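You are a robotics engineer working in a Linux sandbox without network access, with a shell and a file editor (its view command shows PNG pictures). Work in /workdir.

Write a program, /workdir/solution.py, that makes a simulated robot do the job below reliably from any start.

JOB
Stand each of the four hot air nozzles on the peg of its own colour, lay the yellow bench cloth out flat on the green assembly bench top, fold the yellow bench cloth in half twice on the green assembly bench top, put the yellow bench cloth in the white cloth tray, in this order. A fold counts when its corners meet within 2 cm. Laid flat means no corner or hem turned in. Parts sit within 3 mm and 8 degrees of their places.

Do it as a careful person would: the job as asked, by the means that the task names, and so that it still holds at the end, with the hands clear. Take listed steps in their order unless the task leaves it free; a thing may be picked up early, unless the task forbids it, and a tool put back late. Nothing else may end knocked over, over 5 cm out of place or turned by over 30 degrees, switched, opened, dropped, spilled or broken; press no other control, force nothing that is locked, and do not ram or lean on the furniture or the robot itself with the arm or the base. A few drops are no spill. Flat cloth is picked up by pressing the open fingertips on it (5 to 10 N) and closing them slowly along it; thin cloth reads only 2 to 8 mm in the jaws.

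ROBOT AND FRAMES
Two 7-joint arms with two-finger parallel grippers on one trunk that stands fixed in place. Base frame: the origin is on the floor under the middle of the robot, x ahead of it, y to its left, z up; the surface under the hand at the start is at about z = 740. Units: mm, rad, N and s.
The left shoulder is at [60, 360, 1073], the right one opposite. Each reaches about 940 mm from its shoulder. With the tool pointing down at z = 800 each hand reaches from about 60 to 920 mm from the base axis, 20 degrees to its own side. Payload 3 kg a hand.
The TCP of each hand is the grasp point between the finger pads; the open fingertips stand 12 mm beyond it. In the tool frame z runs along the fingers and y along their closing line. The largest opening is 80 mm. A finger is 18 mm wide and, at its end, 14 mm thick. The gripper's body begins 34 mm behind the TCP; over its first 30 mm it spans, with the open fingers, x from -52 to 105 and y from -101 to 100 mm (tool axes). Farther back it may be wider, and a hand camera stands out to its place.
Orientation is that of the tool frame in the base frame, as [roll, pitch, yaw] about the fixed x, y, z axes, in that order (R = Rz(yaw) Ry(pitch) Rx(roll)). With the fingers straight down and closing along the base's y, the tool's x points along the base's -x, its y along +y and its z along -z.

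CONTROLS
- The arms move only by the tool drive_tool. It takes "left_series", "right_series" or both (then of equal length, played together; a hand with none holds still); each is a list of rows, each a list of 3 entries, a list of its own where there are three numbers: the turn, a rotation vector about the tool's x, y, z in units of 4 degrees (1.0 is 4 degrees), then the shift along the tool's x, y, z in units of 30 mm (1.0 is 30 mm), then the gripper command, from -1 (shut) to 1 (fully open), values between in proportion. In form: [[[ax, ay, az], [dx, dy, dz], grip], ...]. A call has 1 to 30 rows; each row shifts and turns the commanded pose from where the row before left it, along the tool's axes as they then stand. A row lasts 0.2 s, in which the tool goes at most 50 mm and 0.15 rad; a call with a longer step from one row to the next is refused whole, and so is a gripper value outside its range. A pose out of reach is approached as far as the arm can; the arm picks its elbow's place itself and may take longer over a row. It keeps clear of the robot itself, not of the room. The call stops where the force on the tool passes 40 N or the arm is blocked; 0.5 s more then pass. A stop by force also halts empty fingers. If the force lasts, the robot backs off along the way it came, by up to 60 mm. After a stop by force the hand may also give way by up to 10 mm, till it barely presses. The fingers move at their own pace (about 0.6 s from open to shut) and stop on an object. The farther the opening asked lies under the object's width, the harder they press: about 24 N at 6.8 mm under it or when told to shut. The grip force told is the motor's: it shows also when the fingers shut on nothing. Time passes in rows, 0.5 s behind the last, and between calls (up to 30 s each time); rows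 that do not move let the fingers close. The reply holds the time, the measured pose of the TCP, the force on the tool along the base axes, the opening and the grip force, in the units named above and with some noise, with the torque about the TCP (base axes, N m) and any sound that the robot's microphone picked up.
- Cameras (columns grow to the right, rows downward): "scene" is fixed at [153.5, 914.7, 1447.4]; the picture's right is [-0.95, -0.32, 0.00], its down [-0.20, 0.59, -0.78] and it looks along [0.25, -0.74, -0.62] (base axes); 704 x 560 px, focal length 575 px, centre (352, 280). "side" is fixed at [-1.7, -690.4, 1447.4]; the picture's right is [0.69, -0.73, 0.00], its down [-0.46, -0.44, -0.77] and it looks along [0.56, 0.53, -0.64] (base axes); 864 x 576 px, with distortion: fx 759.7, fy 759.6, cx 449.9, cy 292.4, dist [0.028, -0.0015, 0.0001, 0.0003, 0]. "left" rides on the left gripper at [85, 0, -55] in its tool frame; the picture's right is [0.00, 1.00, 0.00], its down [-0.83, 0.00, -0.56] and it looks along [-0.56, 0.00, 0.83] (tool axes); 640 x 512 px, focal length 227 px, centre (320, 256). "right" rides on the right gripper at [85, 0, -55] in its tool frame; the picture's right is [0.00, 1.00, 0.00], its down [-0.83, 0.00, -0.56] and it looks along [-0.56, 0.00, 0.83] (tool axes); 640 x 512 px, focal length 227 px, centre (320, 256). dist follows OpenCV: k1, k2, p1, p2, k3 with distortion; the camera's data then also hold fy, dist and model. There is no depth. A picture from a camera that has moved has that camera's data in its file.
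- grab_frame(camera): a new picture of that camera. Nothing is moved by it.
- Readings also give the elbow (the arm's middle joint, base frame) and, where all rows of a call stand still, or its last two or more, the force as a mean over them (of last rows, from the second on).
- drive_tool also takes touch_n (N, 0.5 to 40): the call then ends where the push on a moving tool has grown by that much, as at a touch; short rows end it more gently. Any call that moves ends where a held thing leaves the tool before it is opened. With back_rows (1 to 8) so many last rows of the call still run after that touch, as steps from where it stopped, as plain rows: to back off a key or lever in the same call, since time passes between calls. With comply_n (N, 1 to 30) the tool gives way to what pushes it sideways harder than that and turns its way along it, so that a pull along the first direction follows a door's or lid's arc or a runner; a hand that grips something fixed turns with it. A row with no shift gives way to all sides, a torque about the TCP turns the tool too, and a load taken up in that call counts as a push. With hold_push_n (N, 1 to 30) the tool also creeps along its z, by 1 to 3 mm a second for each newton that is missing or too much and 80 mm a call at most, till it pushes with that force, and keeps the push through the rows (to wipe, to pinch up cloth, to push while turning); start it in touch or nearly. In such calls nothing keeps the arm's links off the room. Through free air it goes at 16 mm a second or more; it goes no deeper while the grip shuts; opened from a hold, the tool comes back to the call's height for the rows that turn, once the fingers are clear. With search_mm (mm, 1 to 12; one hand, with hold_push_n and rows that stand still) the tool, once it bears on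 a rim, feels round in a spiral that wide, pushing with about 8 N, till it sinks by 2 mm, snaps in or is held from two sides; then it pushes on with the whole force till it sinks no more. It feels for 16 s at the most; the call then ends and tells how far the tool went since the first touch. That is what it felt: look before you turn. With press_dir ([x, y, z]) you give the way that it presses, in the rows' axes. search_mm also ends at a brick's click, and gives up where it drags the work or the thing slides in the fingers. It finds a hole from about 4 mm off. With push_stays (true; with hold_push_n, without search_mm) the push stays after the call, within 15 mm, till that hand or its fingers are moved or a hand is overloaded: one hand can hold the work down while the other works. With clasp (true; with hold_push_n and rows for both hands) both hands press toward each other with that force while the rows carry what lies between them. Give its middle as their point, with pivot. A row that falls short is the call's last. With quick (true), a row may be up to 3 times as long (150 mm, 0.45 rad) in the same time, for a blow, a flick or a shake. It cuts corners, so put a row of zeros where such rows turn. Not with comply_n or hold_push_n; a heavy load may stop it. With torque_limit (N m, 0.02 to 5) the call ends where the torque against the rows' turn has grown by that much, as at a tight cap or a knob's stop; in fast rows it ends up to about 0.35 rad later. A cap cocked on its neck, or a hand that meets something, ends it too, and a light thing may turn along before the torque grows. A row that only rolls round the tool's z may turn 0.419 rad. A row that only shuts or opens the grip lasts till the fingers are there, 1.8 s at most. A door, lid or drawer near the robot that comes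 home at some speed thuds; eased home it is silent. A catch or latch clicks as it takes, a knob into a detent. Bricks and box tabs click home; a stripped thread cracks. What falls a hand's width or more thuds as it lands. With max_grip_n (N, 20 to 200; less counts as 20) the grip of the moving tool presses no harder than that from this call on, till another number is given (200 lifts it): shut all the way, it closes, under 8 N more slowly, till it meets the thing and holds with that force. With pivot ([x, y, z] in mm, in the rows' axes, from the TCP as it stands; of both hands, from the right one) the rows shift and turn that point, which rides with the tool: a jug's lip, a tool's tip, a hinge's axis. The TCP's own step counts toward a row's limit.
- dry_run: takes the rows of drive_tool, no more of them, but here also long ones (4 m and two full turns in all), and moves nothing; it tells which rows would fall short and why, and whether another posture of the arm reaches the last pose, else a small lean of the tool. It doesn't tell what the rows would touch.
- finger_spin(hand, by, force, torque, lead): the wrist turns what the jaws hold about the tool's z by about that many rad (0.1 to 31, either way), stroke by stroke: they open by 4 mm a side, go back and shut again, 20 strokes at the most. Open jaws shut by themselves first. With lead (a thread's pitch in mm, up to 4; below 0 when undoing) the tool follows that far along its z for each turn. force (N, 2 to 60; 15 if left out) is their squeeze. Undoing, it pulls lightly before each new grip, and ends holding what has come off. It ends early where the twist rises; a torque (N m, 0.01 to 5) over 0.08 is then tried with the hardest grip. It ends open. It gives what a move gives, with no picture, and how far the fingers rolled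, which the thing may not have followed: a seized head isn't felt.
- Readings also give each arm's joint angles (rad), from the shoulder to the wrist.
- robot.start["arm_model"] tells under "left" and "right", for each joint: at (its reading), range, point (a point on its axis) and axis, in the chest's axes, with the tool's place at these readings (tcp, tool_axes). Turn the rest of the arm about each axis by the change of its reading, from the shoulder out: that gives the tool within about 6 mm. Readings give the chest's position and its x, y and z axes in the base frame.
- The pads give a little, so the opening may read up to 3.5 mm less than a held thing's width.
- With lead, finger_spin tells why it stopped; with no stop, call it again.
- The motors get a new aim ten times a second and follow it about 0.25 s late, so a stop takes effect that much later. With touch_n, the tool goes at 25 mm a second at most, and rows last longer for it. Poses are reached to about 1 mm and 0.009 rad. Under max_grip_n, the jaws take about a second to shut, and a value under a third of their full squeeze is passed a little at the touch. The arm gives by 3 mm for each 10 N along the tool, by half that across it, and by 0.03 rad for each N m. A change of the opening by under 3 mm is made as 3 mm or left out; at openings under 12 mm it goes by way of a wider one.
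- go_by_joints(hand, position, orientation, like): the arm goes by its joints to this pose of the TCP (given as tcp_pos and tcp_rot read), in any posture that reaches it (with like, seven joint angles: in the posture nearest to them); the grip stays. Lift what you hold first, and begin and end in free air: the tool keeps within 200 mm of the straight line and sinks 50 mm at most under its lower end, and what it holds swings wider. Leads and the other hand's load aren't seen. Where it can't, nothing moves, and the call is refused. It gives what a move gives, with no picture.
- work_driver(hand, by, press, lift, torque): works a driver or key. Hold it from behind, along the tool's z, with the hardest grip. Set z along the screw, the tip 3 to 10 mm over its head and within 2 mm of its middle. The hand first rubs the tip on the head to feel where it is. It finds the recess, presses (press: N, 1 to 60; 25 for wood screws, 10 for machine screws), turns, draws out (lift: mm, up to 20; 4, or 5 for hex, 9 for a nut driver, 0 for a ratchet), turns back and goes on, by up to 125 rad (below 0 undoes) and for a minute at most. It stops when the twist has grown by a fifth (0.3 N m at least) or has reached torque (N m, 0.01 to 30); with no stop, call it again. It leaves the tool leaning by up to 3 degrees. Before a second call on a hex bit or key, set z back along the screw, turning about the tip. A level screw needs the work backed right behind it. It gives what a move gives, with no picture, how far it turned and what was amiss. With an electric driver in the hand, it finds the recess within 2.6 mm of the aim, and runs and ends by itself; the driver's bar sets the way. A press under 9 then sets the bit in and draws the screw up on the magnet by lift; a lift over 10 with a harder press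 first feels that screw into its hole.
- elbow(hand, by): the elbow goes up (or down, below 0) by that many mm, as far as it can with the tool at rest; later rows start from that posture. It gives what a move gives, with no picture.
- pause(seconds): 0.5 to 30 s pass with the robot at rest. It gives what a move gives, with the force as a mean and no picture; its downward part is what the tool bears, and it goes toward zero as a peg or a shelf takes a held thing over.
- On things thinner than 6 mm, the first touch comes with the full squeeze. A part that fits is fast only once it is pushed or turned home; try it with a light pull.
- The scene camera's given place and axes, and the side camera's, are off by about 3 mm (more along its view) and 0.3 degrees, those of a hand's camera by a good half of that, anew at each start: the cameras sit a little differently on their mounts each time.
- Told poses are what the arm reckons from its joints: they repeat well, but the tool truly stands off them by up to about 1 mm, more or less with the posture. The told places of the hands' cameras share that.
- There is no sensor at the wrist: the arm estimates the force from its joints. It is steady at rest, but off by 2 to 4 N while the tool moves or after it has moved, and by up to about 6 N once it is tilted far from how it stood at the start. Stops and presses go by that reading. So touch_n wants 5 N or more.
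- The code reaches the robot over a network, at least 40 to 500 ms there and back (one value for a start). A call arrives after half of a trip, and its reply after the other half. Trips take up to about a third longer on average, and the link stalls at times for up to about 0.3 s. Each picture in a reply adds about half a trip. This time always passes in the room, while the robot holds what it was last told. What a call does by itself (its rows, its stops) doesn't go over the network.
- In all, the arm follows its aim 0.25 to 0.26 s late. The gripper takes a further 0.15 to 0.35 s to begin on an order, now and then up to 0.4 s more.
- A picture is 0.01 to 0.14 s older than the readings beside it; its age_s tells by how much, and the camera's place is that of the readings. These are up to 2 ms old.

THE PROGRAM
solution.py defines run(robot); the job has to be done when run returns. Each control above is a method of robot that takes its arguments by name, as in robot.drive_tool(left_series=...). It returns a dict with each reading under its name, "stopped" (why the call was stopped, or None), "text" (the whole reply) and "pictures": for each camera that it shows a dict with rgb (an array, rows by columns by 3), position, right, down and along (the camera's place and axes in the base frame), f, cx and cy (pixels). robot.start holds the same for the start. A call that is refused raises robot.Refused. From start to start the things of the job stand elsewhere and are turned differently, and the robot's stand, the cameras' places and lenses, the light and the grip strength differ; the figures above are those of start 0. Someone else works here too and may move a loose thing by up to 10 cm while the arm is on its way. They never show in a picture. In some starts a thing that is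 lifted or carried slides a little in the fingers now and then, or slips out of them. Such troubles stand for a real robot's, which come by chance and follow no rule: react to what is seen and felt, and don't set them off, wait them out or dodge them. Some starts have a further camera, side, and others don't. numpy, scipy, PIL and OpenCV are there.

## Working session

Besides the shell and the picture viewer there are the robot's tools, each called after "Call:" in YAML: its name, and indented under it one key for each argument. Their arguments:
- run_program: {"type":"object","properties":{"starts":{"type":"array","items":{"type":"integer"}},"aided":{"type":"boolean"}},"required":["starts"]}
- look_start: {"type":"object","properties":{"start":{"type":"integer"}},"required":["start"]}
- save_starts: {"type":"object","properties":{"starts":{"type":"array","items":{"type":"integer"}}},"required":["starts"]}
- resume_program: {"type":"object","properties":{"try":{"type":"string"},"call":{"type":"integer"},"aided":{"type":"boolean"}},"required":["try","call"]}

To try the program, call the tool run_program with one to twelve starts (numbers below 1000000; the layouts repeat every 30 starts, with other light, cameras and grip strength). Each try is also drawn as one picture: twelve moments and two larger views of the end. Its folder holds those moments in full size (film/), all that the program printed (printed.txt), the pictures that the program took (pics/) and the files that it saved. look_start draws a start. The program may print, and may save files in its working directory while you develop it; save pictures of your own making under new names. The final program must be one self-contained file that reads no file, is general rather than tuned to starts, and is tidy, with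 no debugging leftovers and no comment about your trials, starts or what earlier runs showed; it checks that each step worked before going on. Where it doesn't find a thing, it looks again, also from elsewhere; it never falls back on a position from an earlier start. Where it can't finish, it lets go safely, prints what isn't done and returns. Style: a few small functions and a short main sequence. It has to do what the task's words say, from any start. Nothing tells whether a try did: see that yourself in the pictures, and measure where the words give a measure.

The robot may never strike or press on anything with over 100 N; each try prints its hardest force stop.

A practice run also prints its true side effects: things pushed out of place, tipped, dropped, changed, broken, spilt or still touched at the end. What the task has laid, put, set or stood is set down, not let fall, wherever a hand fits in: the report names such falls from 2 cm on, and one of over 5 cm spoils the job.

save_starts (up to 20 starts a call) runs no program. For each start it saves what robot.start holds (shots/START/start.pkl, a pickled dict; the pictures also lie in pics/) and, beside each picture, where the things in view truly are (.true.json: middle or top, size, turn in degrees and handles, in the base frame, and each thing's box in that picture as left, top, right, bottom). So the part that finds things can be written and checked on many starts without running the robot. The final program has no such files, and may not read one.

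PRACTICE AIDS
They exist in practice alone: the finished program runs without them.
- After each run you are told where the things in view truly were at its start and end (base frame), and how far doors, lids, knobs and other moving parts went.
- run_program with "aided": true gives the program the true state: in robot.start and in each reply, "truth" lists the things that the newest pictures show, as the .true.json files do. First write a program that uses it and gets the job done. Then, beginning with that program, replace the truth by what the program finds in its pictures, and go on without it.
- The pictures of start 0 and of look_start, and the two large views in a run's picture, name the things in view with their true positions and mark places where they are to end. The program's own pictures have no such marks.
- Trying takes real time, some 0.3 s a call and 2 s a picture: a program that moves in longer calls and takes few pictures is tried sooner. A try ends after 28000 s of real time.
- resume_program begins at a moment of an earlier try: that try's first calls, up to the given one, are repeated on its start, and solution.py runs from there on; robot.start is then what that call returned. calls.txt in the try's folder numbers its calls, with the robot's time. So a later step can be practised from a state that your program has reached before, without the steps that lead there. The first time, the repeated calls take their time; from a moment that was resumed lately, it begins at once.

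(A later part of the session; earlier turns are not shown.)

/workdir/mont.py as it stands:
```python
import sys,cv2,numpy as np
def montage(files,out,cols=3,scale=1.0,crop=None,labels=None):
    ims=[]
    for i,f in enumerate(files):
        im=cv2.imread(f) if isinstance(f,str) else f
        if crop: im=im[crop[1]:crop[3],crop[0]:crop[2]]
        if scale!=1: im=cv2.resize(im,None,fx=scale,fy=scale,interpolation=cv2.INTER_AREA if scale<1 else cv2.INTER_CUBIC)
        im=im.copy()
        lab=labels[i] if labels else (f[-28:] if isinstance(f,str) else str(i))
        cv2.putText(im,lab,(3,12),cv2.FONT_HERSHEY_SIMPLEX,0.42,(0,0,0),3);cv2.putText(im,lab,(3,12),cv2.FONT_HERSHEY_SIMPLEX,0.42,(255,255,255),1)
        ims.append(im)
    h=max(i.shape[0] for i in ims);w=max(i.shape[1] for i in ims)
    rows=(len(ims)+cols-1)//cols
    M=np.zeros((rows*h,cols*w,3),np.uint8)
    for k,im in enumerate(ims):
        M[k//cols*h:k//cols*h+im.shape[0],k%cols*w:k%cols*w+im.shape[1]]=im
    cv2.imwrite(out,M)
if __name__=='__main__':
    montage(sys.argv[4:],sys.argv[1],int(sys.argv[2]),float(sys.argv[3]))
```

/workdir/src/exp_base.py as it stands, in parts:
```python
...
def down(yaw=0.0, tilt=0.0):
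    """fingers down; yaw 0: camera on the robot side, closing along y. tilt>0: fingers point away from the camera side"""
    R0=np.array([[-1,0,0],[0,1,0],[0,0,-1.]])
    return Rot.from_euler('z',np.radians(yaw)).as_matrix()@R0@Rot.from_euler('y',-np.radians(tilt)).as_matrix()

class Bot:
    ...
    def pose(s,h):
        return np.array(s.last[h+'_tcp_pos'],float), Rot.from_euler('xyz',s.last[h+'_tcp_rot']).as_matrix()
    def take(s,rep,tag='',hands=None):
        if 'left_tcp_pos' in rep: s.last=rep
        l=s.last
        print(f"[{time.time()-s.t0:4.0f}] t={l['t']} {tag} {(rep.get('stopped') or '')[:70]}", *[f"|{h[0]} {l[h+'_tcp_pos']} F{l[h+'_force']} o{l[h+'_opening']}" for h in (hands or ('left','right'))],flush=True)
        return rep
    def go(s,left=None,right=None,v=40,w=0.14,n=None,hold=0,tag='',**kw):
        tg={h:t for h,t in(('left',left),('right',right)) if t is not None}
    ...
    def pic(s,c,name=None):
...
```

Call:
resume_program:
  try: "003_start0"
  call: 22
  aided: true

```text
start 0: the program ran to its end; ended at 53 s after 15 calls; force stops 0; side effects: bench cloth is still touched; picture: runs/004_start0/film.png
truly, at the start (base frame, mm): fine nozzle middle [442.0, -249.0, 769.0], turned 41.0 degrees; small nozzle middle [515.0, -213.0, 769.0], turned 78.0 degrees; medium nozzle middle [390.0, -384.0, 751.0], turned -123.0 degrees; wide nozzle middle [469.0, -307.0, 769.0], turned -85.0 degrees; yellow bench cloth middle [534.0, 97.0, 766.0], its own corners [[578.0, 140.0, 741.0], [627.0, 75.0, 750.0], [516.0, 14.0, 745.0], [523.0, 235.0, 741.0]], 17% lying open; green assembly bench top top [700.0, 60.0, 740.0], turned -90.0 degrees; white cloth tray top [562.0, 409.0, 744.0], turned 85.0 degrees; nozzle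 rack middle [585.0, -300.0, 760.0], turned -90.0 degrees; nozzle panel middle [535.0, -300.0, 744.0], turned -90.0 degrees; cloth tray middle [562.0, 409.0, 755.0], turned -95.0 degrees
truly, at the end (base frame, mm): fine nozzle middle [442.0, -249.0, 769.0], turned 41.0 degrees; small nozzle middle [515.0, -213.0, 769.0], turned 78.0 degrees; medium nozzle middle [390.0, -384.0, 751.0], turned -123.0 degrees; wide nozzle middle [469.0, -307.0, 769.0], turned -85.0 degrees; yellow bench cloth middle [577.0, -59.0, 1061.0], its own corners [[582.0, -65.0, 1032.0], [552.0, -37.0, 1293.0], [546.0, -74.0, 938.0], [639.0, -66.0, 830.0]], 13% lying open; green assembly bench top top [700.0, 60.0, 740.0], turned -90.0 degrees; white cloth tray top [562.0, 409.0, 744.0], turned 85.0 degrees; cloth tray middle [562.0, 409.0, 755.0], turned -95.0 degrees
   pic 1 right [[624, 108, 1073], [581, 79, 931], [509, 40, 1095], [506, 165, 1037]] 0.11
[  12] t=35.4   |r [579.9, 13.3, 973.0] F[1.3, -3.5, 0.5] o79.9
   pic 2 right [[624, 107, 1072], [582, 79, 931], [509, 40, 1095], [507, 166, 1037]] 0.11
[  22] t=37.0   |r [581.2, 82.5, 947.5] F[1.2, -2.7, 1.1] o79.9
[  33] t=39.1   |r [581.2, 82.6, 947.5] F[1.0, -2.6, 1.1] o1.8
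   pic 3 right [[624, 108, 1073], [581, 83, 930], [509, 41, 1094], [505, 166, 1038]] 0.11
[  49] t=41.6   |l [535.6, 147.3, 1055.2] F[1.6, -13.4, 5.9] o10.4 |r [557.5, -47.5, 1147.3] F[-2.1, 8.9, -7.0] o1.8
[  57] t=43.9   |l [535.8, 147.2, 1055.5] F[-0.8, -3.8, -0.3] o79.9
[  63] t=46.4   |l [558.9, 282.4, 1096.9] F[1.1, -0.9, -2.1] o79.9 |r [559.6, -49.8, 1300.1] F[0.1, -0.6, -2.0] o1.8
   pic 4 left [[577, -28, 1034], [560, -62, 1288], [600, -43, 946], [511, 8, 834]] 0.12
   pic 5 scene [[569, -19, 1035], [560, -62, 1288], [573, -17, 943], [516, 18, 835]] 0.14
[  76] t=50.1   |r [560.5, -49.2, 1300.1] F[0.6, 0.8, -0.5] o1.8
   pic 6 left [[584, -52, 1029], [544, -50, 1293], [575, -77, 939], [611, 10, 830]] 0.14
[  86] t=52.7   |r [560.0, -50.1, 1300.0] F[-1.0, -0.3, -0.9] o1.8
   pic 7 left [[580, -60, 1031], [552, -37, 1293], [541, -69, 938], [637, -69, 830]] 0.13
```

```bash
cd /workdir; python3 mont.py view/a.png 3 0.8 $(ls runs/004_start0/pics/*.png | tail -6)
```

```text
(no output)
```

View /workdir/view/a.png

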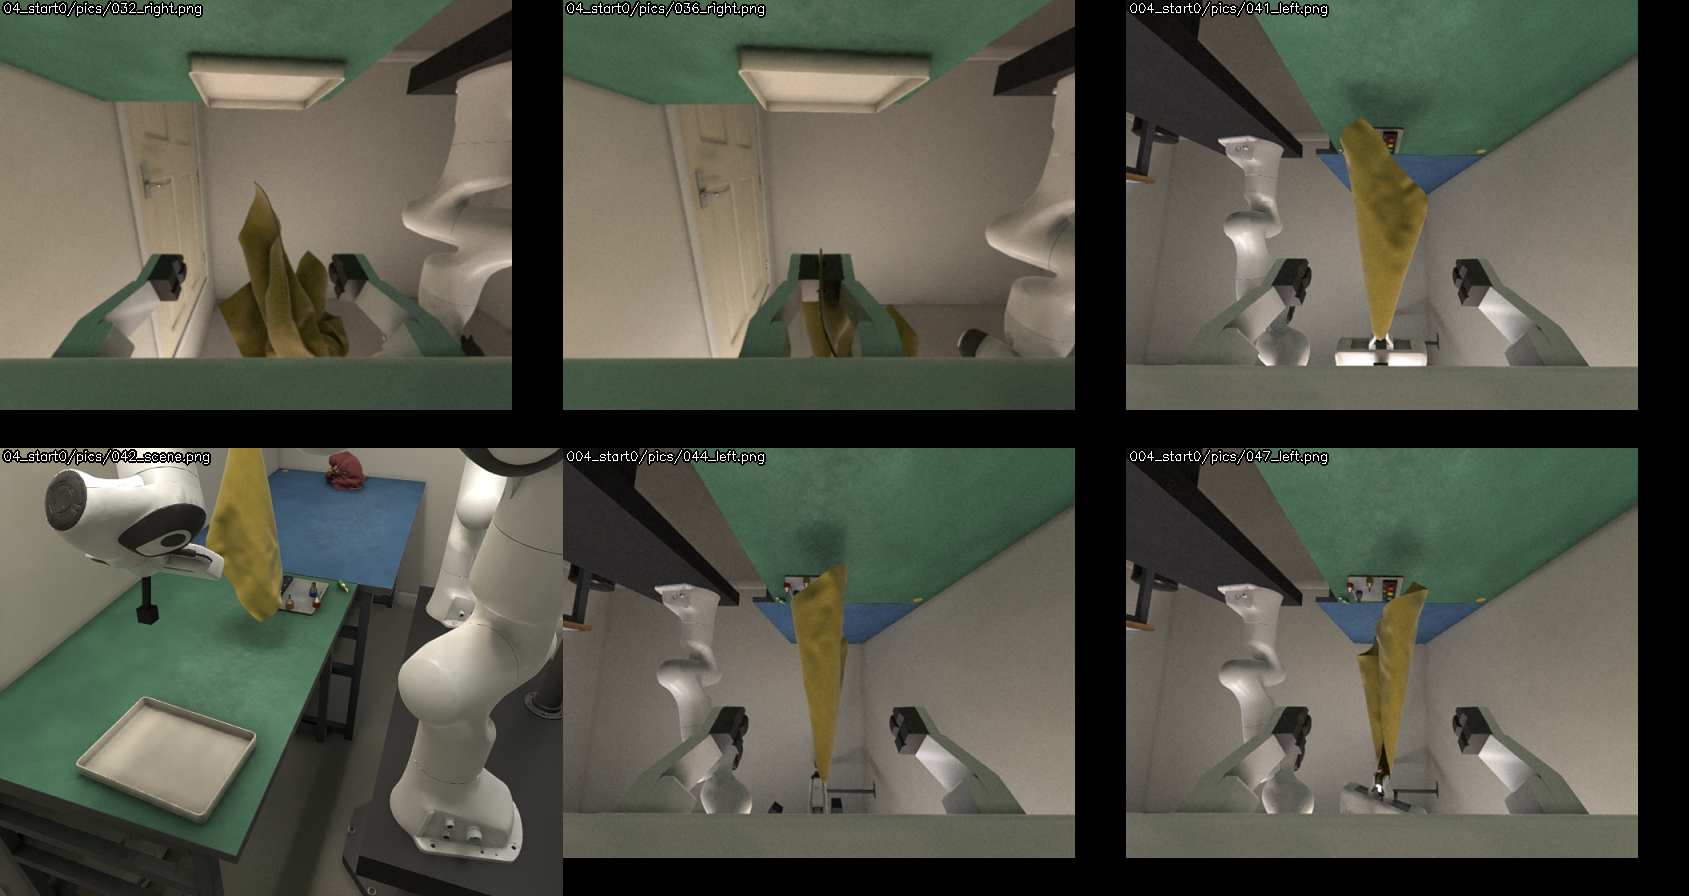

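```bash
cd /workdir && tail -3 runs/004_start0/calls.txt; cat > src/e3.py <<'E'
def run(robot):
    b=Bot(robot)
    b.go(right=([560,-20,1380],down(90,30)),left=([560,250,1000],down(-90,55)),hold=3)
    b.pic('left');b.pic('left')
    c=b.cl[np.argmin(b.cl[:,2])]
    R=down(-90,70); d=R[:,2]
    g=c+[0,0,18]
    b.go(left=(g-70*d,R))
    b.pic('left'); c=b.cl[np.argmin(b.cl[:,2])];g=c+[0,0,18]
    b.go(left=(g+3*d,R))
    b.go(left=(None,None,0),n=1,hold=1)
    b.pic('left')
    L=np.linalg.norm(b.pose('left')[0]-b.pose('right')[0]); print('L',L)
    y0=-25
    b.go(right=([520,y0-L/2+5,1030],down(90,20)),left=([520,y0+L/2-5,1030],down(-90,20)))
    b.pic('scene');b.pic('side');b.pic('left')
    b.go(right=([520,y0-L/2+5,970],down(90,20)),left=([520,y0+L/2-5,970],down(-90,20)))
    b.go(right=([780,y0-L/2+5,775],down(90,20)),left=([780,y0+L/2-5,775],down(-90,20)),v=30)
    b.pic('scene')
    b.go(left=([780,y0+L/2-40,765],down(-90,20)))
    b.go(left=(None,None,50),n=1)
    b.go(left=([740,y0+L/2-40,900],down(-90,20)))
    b.go(left=([700,50,1000],down(0,-30),80))
    b.pic('left');b.pic('scene')
E
cat src/exp_base.py src/e3.py > solution.py
```

```text
35 50.3 s grab_frame
36 52.7 s drive_tool
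37 52.9 s grab_frame
```

Call:
resume_program:
  try: "004_start0"
  call: 36
  aided: true

```text
start 0: the program ran to its end; ended at 81 s after 21 calls; force stops 0; side effects: bench cloth is still touched; picture: runs/005_start0/film.png
truly, at the start (base frame, mm): fine nozzle middle [442.0, -249.0, 769.0], turned 41.0 degrees; small nozzle middle [515.0, -213.0, 769.0], turned 78.0 degrees; medium nozzle middle [390.0, -384.0, 751.0], turned -123.0 degrees; wide nozzle middle [469.0, -307.0, 769.0], turned -85.0 degrees; yellow bench cloth middle [534.0, 97.0, 766.0], its own corners [[578.0, 140.0, 741.0], [627.0, 75.0, 750.0], [516.0, 14.0, 745.0], [523.0, 235.0, 741.0]], 17% lying open; green assembly bench top top [700.0, 60.0, 740.0], turned -90.0 degrees; white cloth tray top [562.0, 409.0, 744.0], turned 85.0 degrees; nozzle rack middle [585.0, -300.0, 760.0], turned -90.0 degrees; nozzle panel middle [535.0, -300.0, 744.0], turned -90.0 degrees; cloth tray middle [562.0, 409.0, 755.0], turned -95.0 degrees
truly, at the end (base frame, mm): fine nozzle middle [442.0, -249.0, 769.0], turned 41.0 degrees; small nozzle middle [515.0, -213.0, 769.0], turned 78.0 degrees; medium nozzle middle [390.0, -384.0, 751.0], turned -123.0 degrees; wide nozzle middle [469.0, -307.0, 769.0], turned -85.0 degrees; yellow bench cloth middle [698.0, -23.0, 748.0], its own corners [[546.0, -108.0, 743.0], [780.0, -258.0, 762.0], [547.0, 54.0, 748.0], [747.0, 216.0, 743.0]], 55% lying open; green assembly bench top top [700.0, 60.0, 740.0], turned -90.0 degrees; white cloth tray top [562.0, 409.0, 744.0], turned 85.0 degrees; nozzle rack middle [585.0, -300.0, 760.0], turned -90.0 degrees; nozzle panel middle [535.0, -300.0, 744.0], turned -90.0 degrees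; cloth tray middle [562.0, 409.0, 755.0], turned -95.0 degrees
[  16] t=57.8   |l [560.8, 250.1, 1000.0] F[-0.5, -0.4, -2.0] o79.9 |r [559.6, -19.9, 1379.8] F[0.6, -1.7, -1.9] o1.8
   pic 1 left [[562, 0, 1118], [560, -30, 1366], [589, -33, 1023], [537, 55, 916]] 0.14
   pic 2 left [[559, 1, 1118], [560, -30, 1366], [586, -30, 1022], [534, 53, 915]] 0.13
[  24] t=59.9   |l [533.2, 119.0, 957.5] F[-0.3, 0.0, -2.6] o79.9
   pic 3 left [[562, 4, 1118], [560, -30, 1366], [590, -28, 1023], [533, 53, 916]] 0.13
[  29] t=61.3   |l [533.5, 50.0, 933.1] F[2.9, 2.2, -2.6] o79.9
[  36] t=64.6   |l [533.3, 49.8, 932.9] F[3.1, 2.0, -2.6] o1.8
   pic 4 left [[564, 1, 1118], [560, -30, 1366], [593, -30, 1023], [535, 71, 923]] 0.12
L 453.12835929789253
[  48] t=67.8   |l [520.2, 197.1, 1030.7] F[-1.6, -0.5, -2.9] o1.8 |r [521.9, -247.5, 1030.0] F[-0.4, 0.2, 0.2] o1.8
   pic 5 scene [[507, -102, 793], [522, -259, 1019], [529, 58, 807], [512, 205, 1052]] 0.2
   pic 6 side [[527, -102, 791], [522, -259, 1019], [532, 58, 807], [511, 206, 1051]] 0.22
   pic 7 left [[515, -102, 792], [522, -259, 1019], [530, 58, 807], [511, 206, 1051]] 0.21
[  60] t=69.9   |l [519.7, 196.9, 969.7] F[0.5, 0.1, -1.5] o1.8 |r [519.6, -246.1, 971.1] F[0.1, -0.2, 0.4] o1.8
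[  72] t=72.8   |l [778.8, 196.0, 774.8] F[0.0, -0.6, 0.2] o1.8 |r [780.6, -246.1, 773.5] F[-1.2, -0.9, -0.5] o1.8
   pic 8 scene [[545, -107, 743], [780, -258, 762], [546, 54, 753], [776, 206, 799]] 0.55
[  80] t=74.1   |l [780.1, 161.2, 763.4] F[-0.8, -1.0, -2.0] o1.8
[  86] t=75.6   |l [780.2, 161.6, 763.6] F[-0.8, -0.8, -1.9] o49.7
[  91] t=77.2   |l [739.6, 161.1, 900.4] F[-1.3, 0.1, -0.3] o49.7
[ 100] t=80.4   |l [705.7, 66.7, 984.9] F[0.7, 1.0, -1.9] o78.1
   pic 9 left [[546, -108, 743], [780, -258, 762], [547, 54, 748], [747, 216, 743]] 0.55
   pic 10 scene [[546, -108, 743], [780, -258, 762], [547, 54, 748], [747, 216, 743]] 0.55
```

```bash
cd /workdir; python3 mont.py view/a.png 3 0.8 $(ls runs/005_start0/pics/*.png | tail -6)
```

```text
(no output)
```

View /workdir/view/a.png

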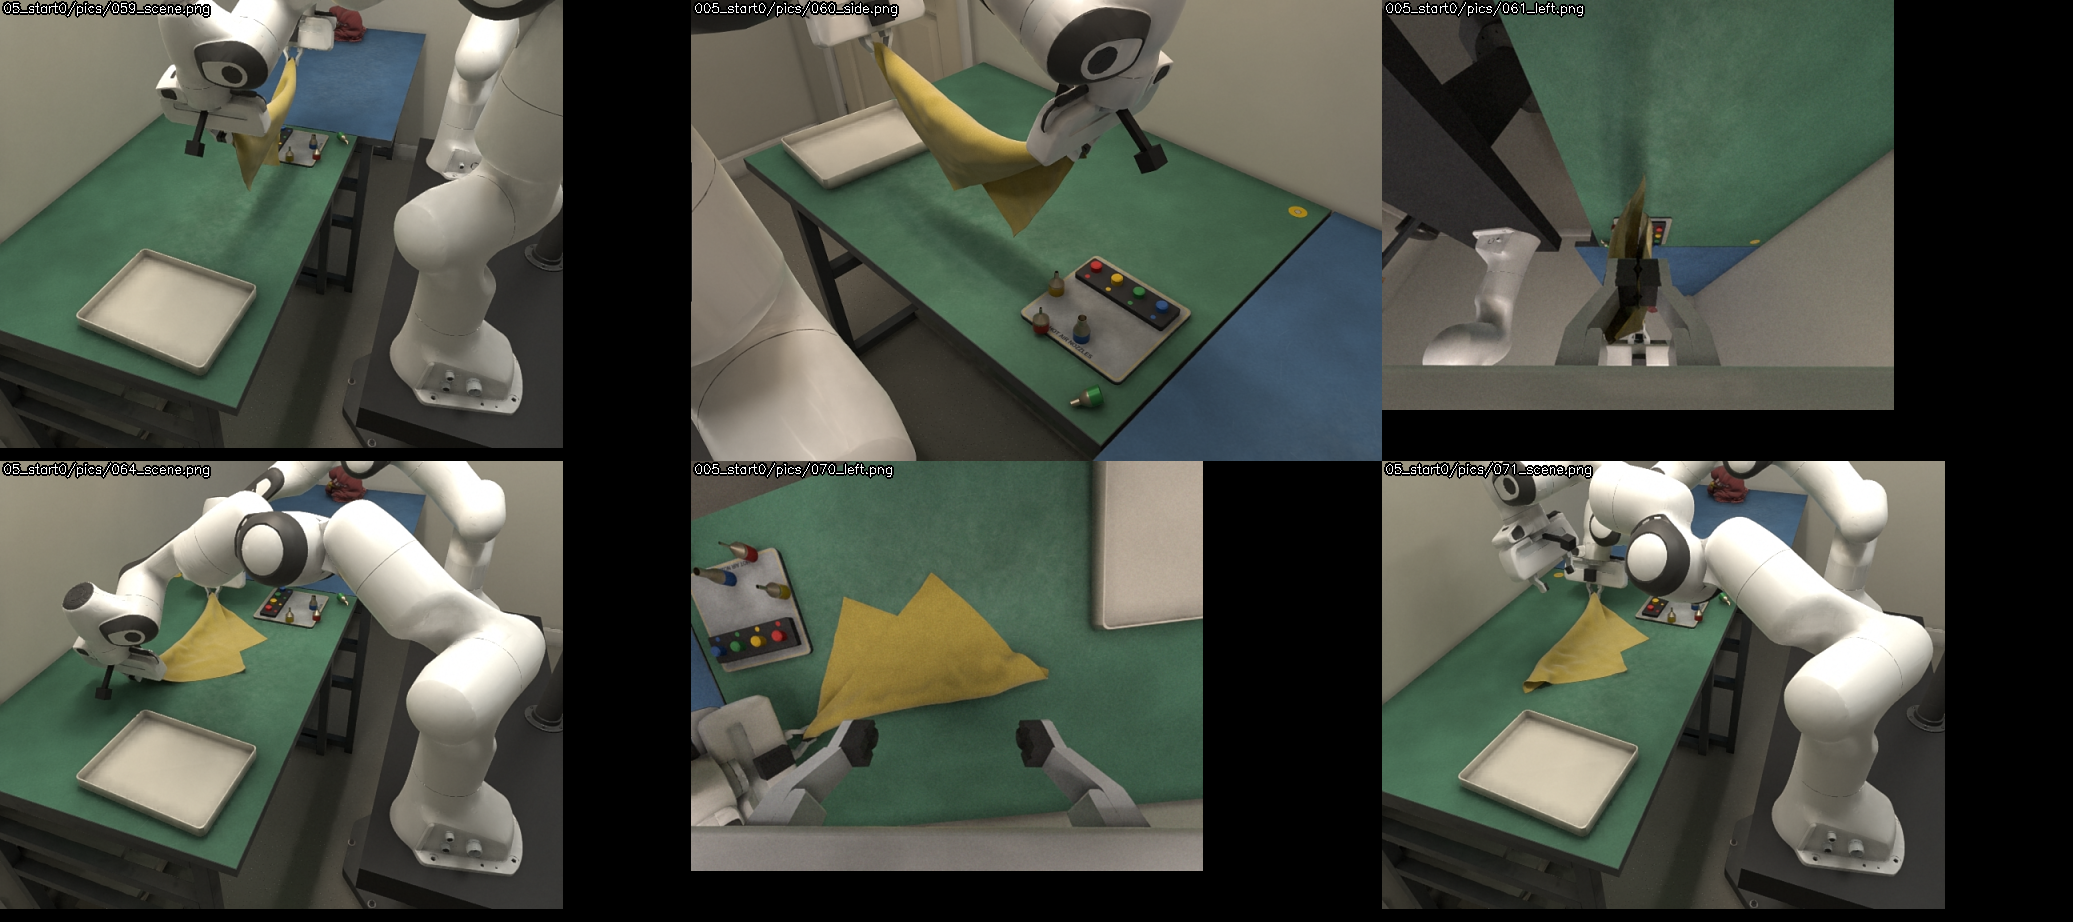

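```bash
cd /workdir && tail -3 runs/005_start0/calls.txt; cat >> src/exp_base.py <<'E'

def rz(a): return Rot.from_euler('z',np.radians(a)).as_matrix()
def ry(a): return Rot.from_euler('y',np.radians(a)).as_matrix()
def rx(a): return Rot.from_euler('x',np.radians(a)).as_matrix()
def unit(v): v=np.array(v,float); return v/np.linalg.norm(v)
def yaw_of(camdir): return np.degrees(np.arctan2(-camdir[1],-camdir[0]))
def pinch(b,hands,op,push=7,still=4,n=6):
    ser={}
    for h in hands:
        g0=op/40-1
        ser[h+'_series']=[[[0,0,0],[0,0,0],g0]]*still+[[[0,0,0],[0,0,0],g0+(-1-g0)*(i+1)/n] for i in range(n)]
        b.grip[h]=-1
    rep=b.take(b.r.drive_tool(**ser,hold_push_n=push),'pinch',hands)
    print(rep['text'][:0], [b.last[h+'_grip_force'] for h in hands])
def path(b,wps,tag='',**kw):
    """wps: list of (nrows, {hand:(p,R[,opening])})"""
    hands=list(wps[0][1]); ser={h:[] for h in hands}
    for h in hands:
        p0,R0=b.pose(h); g0=b.grip[h]
        for N,w in wps:
            t=w[h]; p1=p0 if t[0] is None else np.array(t[0],float); R1=R0 if len(t)<2 or t[1] is None else t[1]; g=g0 if len(t)<3 else t[2]/40-1
            rv=Rot.from_matrix(R0.T@R1).as_rotvec()
            for i in range(N):
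                Ri=R0@Rot.from_rotvec(rv*i/N).as_matrix()
                ser[h].append([(rv/N/np.radians(4)).tolist(),(Ri.T@(p1-p0)/N/30).tolist(),float(g0+(g-g0)*(i+1)/N)])
            p0,R0,g0=p1,R1,g
        b.grip[h]=g0
    for k in range(0,len(ser[hands[0]]),30):
        rep=b.take(b.r.drive_tool(**{h+'_series':r[k:k+30] for h,r in ser.items()},**kw),tag,hands)
        if rep['stopped']: break
E
cat > src/e4.py <<'E'
def run(robot):
    b=Bot(robot)
    b.pic('left')
    B=b.cl[0][:2];A=b.cl[1][:2]
    u=unit(A-B); w=np.array([-u[1],u[0]])
    g=B+16*u+28*w
    R=down(yaw_of(-u)); print(yaw_of(-u))
    b.go(left=([*g,860],R,40))
    b.go(left=([*g,758],R,40))
    b.pic('left')
    pinch(b,['left'],40)
    b.pic('left')
    b.go(left=([*g,800],R))
    b.pic('left')
    L=np.linalg.norm(g-b.pose('right')[0][:2]);print('L',L)
    y0=30
    RL=ry(-20)@down(-90);RR=ry(-20)@down(90)
    b.go(left=([700,y0+L/2,1160],RL),right=([700,y0-L/2,1160],RR),v=35)
    b.pic('scene');b.pic('side')
    def both(x,z,t): return dict(left=([x,y0+L/2,z],ry(t)@down(-90)),right=([x,y0-L/2,z],ry(t)@down(90)))
    path(b,[(4,both(830,1150,-25)),(5,both(790,1050,-20)),(14,both(480,790,0)),(3,both(450,757,0))])
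    b.pic('scene')
    b.go(left=(None,None,40),right=(None,None,40),n=2)
    b.go(left=([600,100,1000],down(0,-30),80),right=([500,-250,1000],down(0,0),80))
    b.pic('left');b.pic('scene')
E
cat src/exp_base.py src/e4.py > solution.py
```

```text
55 80.4 s drive_tool
56 80.6 s grab_frame
57 80.9 s grab_frame
```

Call:
resume_program:
  try: "005_start0"
  call: 55
  aided: true

```text
start 0: the program ran to its end; ended at 111 s after 17 calls; force stops 0; side effects: none; picture: runs/006_start0/film.png
truly, at the start (base frame, mm): fine nozzle middle [442.0, -249.0, 769.0], turned 41.0 degrees; small nozzle middle [515.0, -213.0, 769.0], turned 78.0 degrees; medium nozzle middle [390.0, -384.0, 751.0], turned -123.0 degrees; wide nozzle middle [469.0, -307.0, 769.0], turned -85.0 degrees; yellow bench cloth middle [534.0, 97.0, 766.0], its own corners [[578.0, 140.0, 741.0], [627.0, 75.0, 750.0], [516.0, 14.0, 745.0], [523.0, 235.0, 741.0]], 17% lying open; green assembly bench top top [700.0, 60.0, 740.0], turned -90.0 degrees; white cloth tray top [562.0, 409.0, 744.0], turned 85.0 degrees; nozzle rack middle [585.0, -300.0, 760.0], turned -90.0 degrees; nozzle panel middle [535.0, -300.0, 744.0], turned -90.0 degrees; cloth tray middle [562.0, 409.0, 755.0], turned -95.0 degrees
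truly, at the end (base frame, mm): fine nozzle middle [442.0, -249.0, 769.0], turned 41.0 degrees; small nozzle middle [515.0, -213.0, 769.0], turned 78.0 degrees; medium nozzle middle [390.0, -384.0, 751.0], turned -123.0 degrees; wide nozzle middle [469.0, -307.0, 769.0], turned -85.0 degrees; yellow bench cloth middle [616.0, 38.0, 744.0], its own corners [[420.0, 164.0, 741.0], [426.0, -93.0, 771.0], [787.0, 54.0, 749.0], [824.0, 169.0, 741.0]], 75% lying open; green assembly bench top top [700.0, 60.0, 740.0], turned -90.0 degrees; white cloth tray top [562.0, 409.0, 744.0], turned 85.0 degrees; nozzle panel middle [535.0, -300.0, 744.0], turned -90.0 degrees; nozzle rack middle [585.0, -300.0, 760.0], turned -90.0 degrees; cloth tray middle [562.0, 409.0, 755.0], turned -95.0 degrees
   pic 1 left [[546, -108, 743], [780, -258, 762], [547, 54, 748], [747, 216, 743]] 0.55
-32.66091272167381
[  14] t=83.3   |l [574.4, -93.1, 860.9] F[-0.3, 0.2, -1.2] o40.0
[  20] t=84.6   |l [575.0, -93.2, 757.5] F[0.5, 0.0, 0.0] o40.0
   pic 2 left [[547, -108, 743], [780, -258, 762], [547, 54, 748], [747, 216, 743]] 0.55
[  66] t=93.3 pinch  |l [576.2, -93.3, 754.0] F[-0.9, 1.2, 6.1] o6.5
 [3.5]
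   pic 3 left [[557, -95, 740], [780, -258, 762], [542, 47, 748], [750, 214, 744]] 0.53
[  78] t=95.2   |l [573.6, -92.9, 794.5] F[1.5, -0.3, -1.3] o2.5
   pic 4 left [[557, -93, 768], [780, -258, 762], [537, 40, 748], [755, 211, 747]] 0.53
L 256.4598553696273
[ 107] t=99.0   |l [702.0, 157.2, 1160.4] F[0.0, -2.2, -1.5] o2.5 |r [701.3, -100.3, 1160.4] F[-0.2, -0.5, -1.6] o1.8
   pic 5 scene [[697, 171, 1135], [703, -114, 1155], [715, 78, 833], [709, 164, 775]] 0.11
   pic 6 side [[697, 171, 1135], [703, -114, 1155], [724, 47, 821], [730, 158, 775]] 0.1
[ 146] t=105.4   |l [449.5, 161.2, 758.4] F[2.2, -1.1, 1.8] o2.5 |r [450.8, -97.8, 758.1] F[2.0, 0.2, 2.8] o1.8
   pic 7 scene [[437, 172, 742], [451, -112, 752], [787, 54, 749], [824, 169, 741]] 0.74
[ 157] t=107.5   |l [449.7, 161.3, 757.0] F[0.5, -1.7, -0.4] o40.3 |r [450.1, -98.2, 756.4] F[0.2, 0.2, 0.8] o40.0
[ 165] t=110.7   |l [599.4, 98.9, 1000.5] F[0.1, 2.9, -2.0] o79.9 |r [501.0, -251.0, 1000.0] F[-1.1, 0.5, -1.5] o79.9
   pic 8 left [[420, 164, 741], [426, -93, 771], [787, 54, 749], [824, 169, 741]] 0.75
   pic 9 scene [[420, 164, 741], [426, -93, 771], [787, 54, 749], [824, 169, 741]] 0.75
```

```bash
cd /workdir; python3 mont.py view/a.png 4 0.7 $(ls runs/006_start0/pics/*.png | tail -8)
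```

```text
(no output)
```

View /workdir/view/a.png

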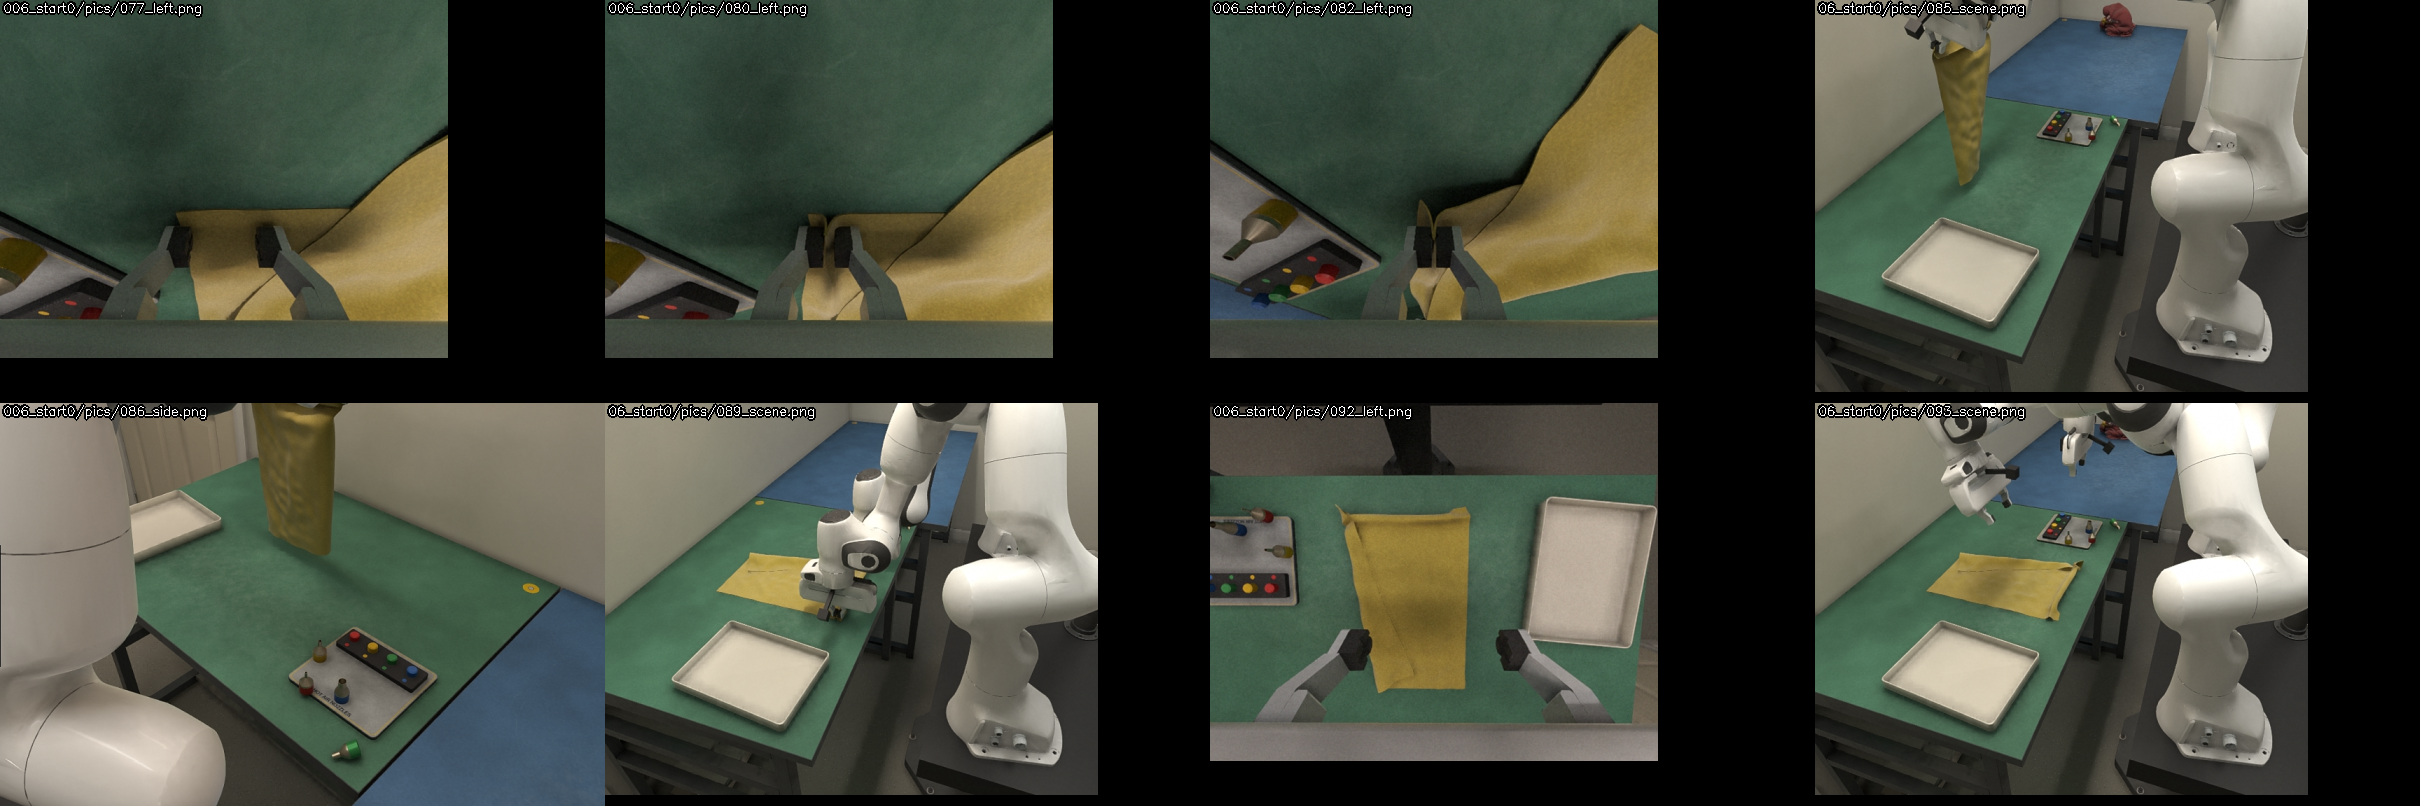

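```bash
cd /workdir && tail -3 runs/006_start0/calls.txt; python3 - <<'E'
import json,glob,numpy as np
out=[]
for s in range(30):
    T={}
    for f in glob.glob(f'shots/{s}/pics/*.true.json'):
        for t in json.load(open(f))['things']: T[t['name']]=t
    tr=T['white cloth tray'];a=np.radians(tr['yaw']);c=np.array(tr['top'][:2])
    u=np.array([np.cos(a),np.sin(a)]);v=np.array([-u[1],u[0]])
    P=np.array([c+i*107.5*u+j*142.5*v for i in(-1,1) for j in(-1,1)])
    k=P[:,1].argmin()
    out.append((s,int(P[k,1]-T['nozzle panel']['centre'][1]-100),int(P[k,0])))
print(out)
E
cat >> src/exp_base.py <<'E'
def pinch(b,hands,op,push=7,still=4,n=8,tail=2):
    ser={}
    for h in hands:
        g0=op/40-1
        ser[h+'_series']=[[[0,0,0],[0,0,0],g0]]*still+[[[0,0,0],[0.004*(-1)**i,0,0],g0+(-1-g0)*min(1,(i+1)/n)] for i in range(n+tail)]
        b.grip[h]=-1
    rep=b.take(b.r.drive_tool(**ser,hold_push_n=push),'pinch',hands)
    print([b.last[h+'_grip_force'] for h in hands])
E
cat > src/e5.py <<'E'
def run(robot):
    b=Bot(robot)
    b.pic('left')
    B=b.cl[0][:2];C=b.cl[3][:2]
    u=unit(C-B); w=np.array([u[1],-u[0]])
    gr=B+18*u+24*w; gl=C-18*u+24*w
    RR=down(0); RL=down(-180,-12)
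    b.go(left=([*gl,900],RL,36),right=([gr[0],-100,900],RR,36))
    b.go(left=([*gl,800],RL,36),right=([*gr,800],RR,36))
    b.go(left=([*gl,758],RL,36),right=([*gr,758],RR,36))
    pinch(b,['left','right'],36)
    b.pic('left');b.pic('right')
    L=np.linalg.norm(gl-gr);print('L',L)
    y0=45
    def both(x,z,t=0,a=0,op=0): 
        e=rz(a)@[0,L/2,0]
        return dict(left=(np.array([x,y0,z])+e,rz(a)@ry(t)@down(-90),op),right=(np.array([x,y0,z])-e,rz(a)@ry(t)@down(90),op))
    path(b,[(6,dict(left=([gl[0]-30,gl[1]-30,950],down(-180,-12)),right=([gr[0]-30,gr[1]-30,950],RR))),(6,both(620,1060,0,-45)),(6,both(720,1070,-10,0))])
    b.pic('scene')
    path(b,[(3,both(740,1020,-10)),(10,both(470,790,0)),(2,both(440,770,0))])
    b.pic('scene');b.pic('left')
    path(b,[(2,both(430,770,0,0,40)),(3,both(415,775,0,0,40))])
    b.pic('left')
    b.go(left=([560,80,1000],down(0,-30),80),right=([500,-250,1000],down(0,0),80))
    b.pic('left');b.pic('scene')
E
cat src/exp_base.py src/e5.py > solution.py
```

```text
70 110.7 s drive_tool
71 110.9 s grab_frame
72 111.3 s grab_frame
[(0, 489, 694), (1, 465, 755), (2, 470, 745), (3, 484, 734), (4, 456, 456), (5, 471, 772), (6, 491, 812), (7, 454, 716), (8, 424, 477), (9, 428, 707), (10, 438, 581), (11, 456, 409), (12, 447, 555), (13, 436, 410), (14, 442, 710), (15, 468, 683), (16, 431, 704), (17, 476, 704), (18, 509, 704), (19, 493, 516), (20, 429, 448), (21, 460, 787), (22, 465, 655), (23, 447, 500), (24, 444, 666), (25, 465, 783), (26, 472, 429), (27, 473, 464), (28, 458, 486), (29, 467, 513)]
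```

Call:
resume_program:
  try: "006_start0"
  call: 70
  aided: true

```text
start 0: the program crashed; ended at 133 s after 10 calls; force stops 0; side effects: bench cloth is still touched; picture: runs/007_start0/film.png
truly, at the start (base frame, mm): fine nozzle middle [442.0, -249.0, 769.0], turned 41.0 degrees; small nozzle middle [515.0, -213.0, 769.0], turned 78.0 degrees; medium nozzle middle [390.0, -384.0, 751.0], turned -123.0 degrees; wide nozzle middle [469.0, -307.0, 769.0], turned -85.0 degrees; yellow bench cloth middle [534.0, 97.0, 766.0], its own corners [[578.0, 140.0, 741.0], [627.0, 75.0, 750.0], [516.0, 14.0, 745.0], [523.0, 235.0, 741.0]], 17% lying open; green assembly bench top top [700.0, 60.0, 740.0], turned -90.0 degrees; white cloth tray top [562.0, 409.0, 744.0], turned 85.0 degrees; nozzle rack middle [585.0, -300.0, 760.0], turned -90.0 degrees; nozzle panel middle [535.0, -300.0, 744.0], turned -90.0 degrees; cloth tray middle [562.0, 409.0, 755.0], turned -95.0 degrees
truly, at the end (base frame, mm): fine nozzle middle [442.0, -249.0, 769.0], turned 41.0 degrees; small nozzle middle [515.0, -213.0, 769.0], turned 78.0 degrees; medium nozzle middle [390.0, -384.0, 751.0], turned -123.0 degrees; wide nozzle middle [469.0, -307.0, 769.0], turned -85.0 degrees; yellow bench cloth middle [601.0, 94.0, 835.0], its own corners [[392.0, 121.0, 944.0], [412.0, -5.0, 741.0], [812.0, 46.0, 741.0], [781.0, 139.0, 946.0]], 36% lying open; white cloth tray top [562.0, 409.0, 744.0], turned 85.0 degrees; cloth tray middle [562.0, 409.0, 755.0], turned -95.0 degrees
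   pic 1 left [[420, 164, 741], [426, -93, 771], [787, 54, 749], [824, 169, 741]] 0.75
[   6] t=116.5   |l [807.1, 145.7, 900.6] F[-0.1, -0.3, 1.9] o36.0 |r [438.0, -98.7, 899.6] F[0.3, -1.3, 0.0] o36.0
[   9] t=118.6   |l [805.1, 144.1, 799.6] F[0.5, -1.4, 0.9] o36.0 |r [437.7, 140.0, 799.2] F[-1.4, -0.8, -0.4] o36.0
[  12] t=119.8   |l [807.5, 144.6, 758.9] F[1.0, -2.4, -1.4] o36.0 |r [439.0, 140.4, 758.2] F[-0.5, -0.3, 0.3] o36.0
[  39] t=129.5 pinch  |l [808.6, 144.3, 755.6] F[1.1, -0.7, 7.1] o2.9 |r [439.0, 141.1, 754.8] F[-0.4, -1.5, 7.8] o3.2
[4.9, 5.9]
   pic 2 left [[417, 152, 749], [413, -48, 751], [793, 67, 748], [820, 159, 741]] 0.68
   pic 3 right [[417, 152, 749], [413, -48, 751], [793, 67, 748], [820, 159, 741]] 0.68
L 368.0309394093477
[  49] t=132.3   |l [772.3, 124.7, 964.7] F[1.2, -2.3, 0.8] o2.9 |r [409.3, 108.1, 947.4] F[-0.6, -0.3, -0.8] o2.9
   pic 4 scene [[392, 121, 944], [412, -5, 741], [812, 46, 741], [781, 139, 946]] 0.36
Traceback (most recent call last):
  File "solution.py", line 106, in run
    path(b,[(3,both(740,1020,-10)),(10,both(470,790,0)),(2,both(440,770,0))])
    ~~~~^^^^^^^^^^^^^^^^^^^^^^^^^^^^^^^^^^^^^^^^^^^^^^^^^^^^^^^^^^^^^^^^^^^^^
  File "solution.py", line 77, in path
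    rep=b.take(b.r.drive_tool(**{h+'_series':r[k:k+30] for h,r in ser.items()},**kw),tag,hands)
               ~~~~~~~~~~~~~~^^^^^^^^^^^^^^^^^^^^^^^^^^^^^^^^^^^^^^^^^^^^^^^^^^^^^^^
Refused: row 1 steps farther than a row can; nothing moved
```

```bash
cd /workdir && tail -10 runs/007_start0/calls.txt; python3 - <<'E'
s=open('src/exp_base.py').read()
s=s.replace("        return rep\n    def go","""        ex={k:v for k,v in rep.items() if k not in('stopped','text','t','truth','pictures') and not k.startswith(('left_','right_','chest','left joints','right joints'))}
        if ex: print('   extra',ex)
        return rep
    def go""",1)
s=s.replace("def path(b,wps,tag='',**kw):","def path(b,wps,tag='',dry=False,**kw):")
s=s.replace("        b.grip[h]=g0\n    for k in","        if not dry: b.grip[h]=g0\n    if dry:\n        rep=b.r.dry_run(**{h+'_series':r[:30] for h,r in ser.items()}); print('DRY',{k:v for k,v in rep.items() if k not in('text','truth')}); return rep\n    for k in")
open('src/exp_base.py','w').write(s)
E
cat > src/e6.py <<'E'
def run(robot):
    b=Bot(robot)
    gl=b.pose('left')[0][:2];gr=b.pose('right')[0][:2]
    RR=down(0)
    L=np.linalg.norm(gl-gr);print('L',L)
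    y0=45
    def both(x,z,t=0,a=0,op=0,y0=y0): 
        e=rz(a)@[0,L/2,0]
        return dict(left=(np.array([x,y0,z])+e,rz(a)@ry(t)@down(-90),op),right=(np.array([x,y0,z])-e,rz(a)@ry(t)@down(90),op))
    path(b,[(6,dict(left=([gl[0]-30,gl[1]-30,950],down(-180,-12)),right=([gr[0]-30,gr[1]-30,950],RR))),(6,both(620,1060,0,-45)),(6,both(720,1070,-10,0))],dry=True)
    w=[(5,both(620,880,0,-75,y0=90)),(6,both(640,1060,0,-35)),(6,both(720,1070,-10,0))]
    path(b,w,dry=True)
    path(b,w)
    b.pic('scene')
    path(b,[(3,both(740,1020,-10)),(10,both(470,790,0)),(2,both(440,770,0))])
    b.pic('scene');b.pic('left')
    path(b,[(2,both(430,770,0,0,40)),(3,both(415,775,0,0,40))])
    b.pic('left')
    b.go(left=([560,80,1000],down(0,-30),80),right=([500,-250,1000],down(0,0),80))
    b.pic('left');b.pic('scene')
E
cat src/exp_base.py src/e6.py > solution.py
```

```text
70 110.7 s drive_tool
71 110.9 s grab_frame
72 116.5 s drive_tool
73 118.6 s drive_tool
74 119.8 s drive_tool
75 129.5 s drive_tool
76 129.7 s grab_frame
77 130.0 s grab_frame
78 132.3 s drive_tool
79 132.5 s grab_frame
```

Call:
resume_program:
  try: "007_start0"
  call: 75
  aided: true

```text
start 0: the program ran to its end; ended at 144 s after 12 calls; force stops 0; side effects: none; picture: runs/008_start0/film.png
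truly, at the start (base frame, mm): fine nozzle middle [442.0, -249.0, 769.0], turned 41.0 degrees; small nozzle middle [515.0, -213.0, 769.0], turned 78.0 degrees; medium nozzle middle [390.0, -384.0, 751.0], turned -123.0 degrees; wide nozzle middle [469.0, -307.0, 769.0], turned -85.0 degrees; yellow bench cloth middle [534.0, 97.0, 766.0], its own corners [[578.0, 140.0, 741.0], [627.0, 75.0, 750.0], [516.0, 14.0, 745.0], [523.0, 235.0, 741.0]], 17% lying open; green assembly bench top top [700.0, 60.0, 740.0], turned -90.0 degrees; white cloth tray top [562.0, 409.0, 744.0], turned 85.0 degrees; nozzle rack middle [585.0, -300.0, 760.0], turned -90.0 degrees; nozzle panel middle [535.0, -300.0, 744.0], turned -90.0 degrees; cloth tray middle [562.0, 409.0, 755.0], turned -95.0 degrees
truly, at the end (base frame, mm): fine nozzle middle [442.0, -249.0, 769.0], turned 41.0 degrees; small nozzle middle [515.0, -213.0, 769.0], turned 78.0 degrees; medium nozzle middle [390.0, -384.0, 751.0], turned -123.0 degrees; wide nozzle middle [469.0, -307.0, 769.0], turned -85.0 degrees; yellow bench cloth middle [548.0, 49.0, 743.0], its own corners [[419.0, -156.0, 752.0], [679.0, -159.0, 741.0], [692.0, 256.0, 741.0], [407.0, 244.0, 741.0]], 93% lying open; green assembly bench top top [700.0, 60.0, 740.0], turned -90.0 degrees; white cloth tray top [562.0, 409.0, 744.0], turned 85.0 degrees; nozzle panel middle [535.0, -300.0, 744.0], turned -90.0 degrees; nozzle rack middle [585.0, -300.0, 760.0], turned -90.0 degrees; cloth tray middle [562.0, 409.0, 755.0], turned -95.0 degrees
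L 369.4147398250373
DRY {'stopped': None, 'right hand would fall short': 'row 7 (row 7: the arm would meet the other arm; short by 37.0 mm and 0.122 rad; another posture of the arm reaches the last pose)', 'pictures': {}}
DRY {'stopped': None, 'every row is in reach': '', 'pictures': {}}
[  23] t=134.0   |l [720.6, 229.7, 1067.0] F[-0.2, -2.6, -1.7] o2.9 |r [721.5, -140.6, 1064.8] F[-0.5, -0.2, -0.7] o2.9
   pic 1 scene [[708, -157, 1059], [752, -156, 804], [756, 249, 805], [712, 235, 1043]] 0.14
[  42] t=138.0   |l [441.0, 228.9, 769.1] F[0.5, -1.1, 0.4] o2.9 |r [440.5, -137.8, 768.8] F[1.9, 0.2, -0.4] o2.9
   pic 2 scene [[426, -153, 766], [683, -160, 741], [694, 256, 741], [428, 235, 748]] 0.89
   pic 3 left [[426, -153, 766], [684, -160, 741], [694, 256, 741], [428, 235, 748]] 0.89
[  50] t=140.3   |l [414.9, 229.3, 775.0] F[0.3, 0.4, -1.1] o40.0 |r [415.6, -139.8, 774.7] F[0.9, 0.6, -1.1] o40.0
   pic 4 left [[419, -156, 752], [679, -159, 741], [692, 256, 741], [407, 244, 741]] 0.93
[  55] t=143.8   |l [559.5, 80.3, 1000.3] F[0.0, -0.5, -1.8] o79.9 |r [500.5, -250.6, 999.7] F[-1.1, 0.3, -1.3] o79.9
   pic 5 left [[419, -156, 752], [679, -159, 741], [692, 256, 741], [407, 244, 741]] 0.93
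   pic 6 scene [[419, -156, 752], [679, -159, 741], [692, 256, 741], [407, 244, 741]] 0.93
```

```bash
cd /workdir; python3 mont.py view/a.png 3 0.8 $(ls runs/008_start0/pics/*.png | tail -6)
```

```text
(no output)
```

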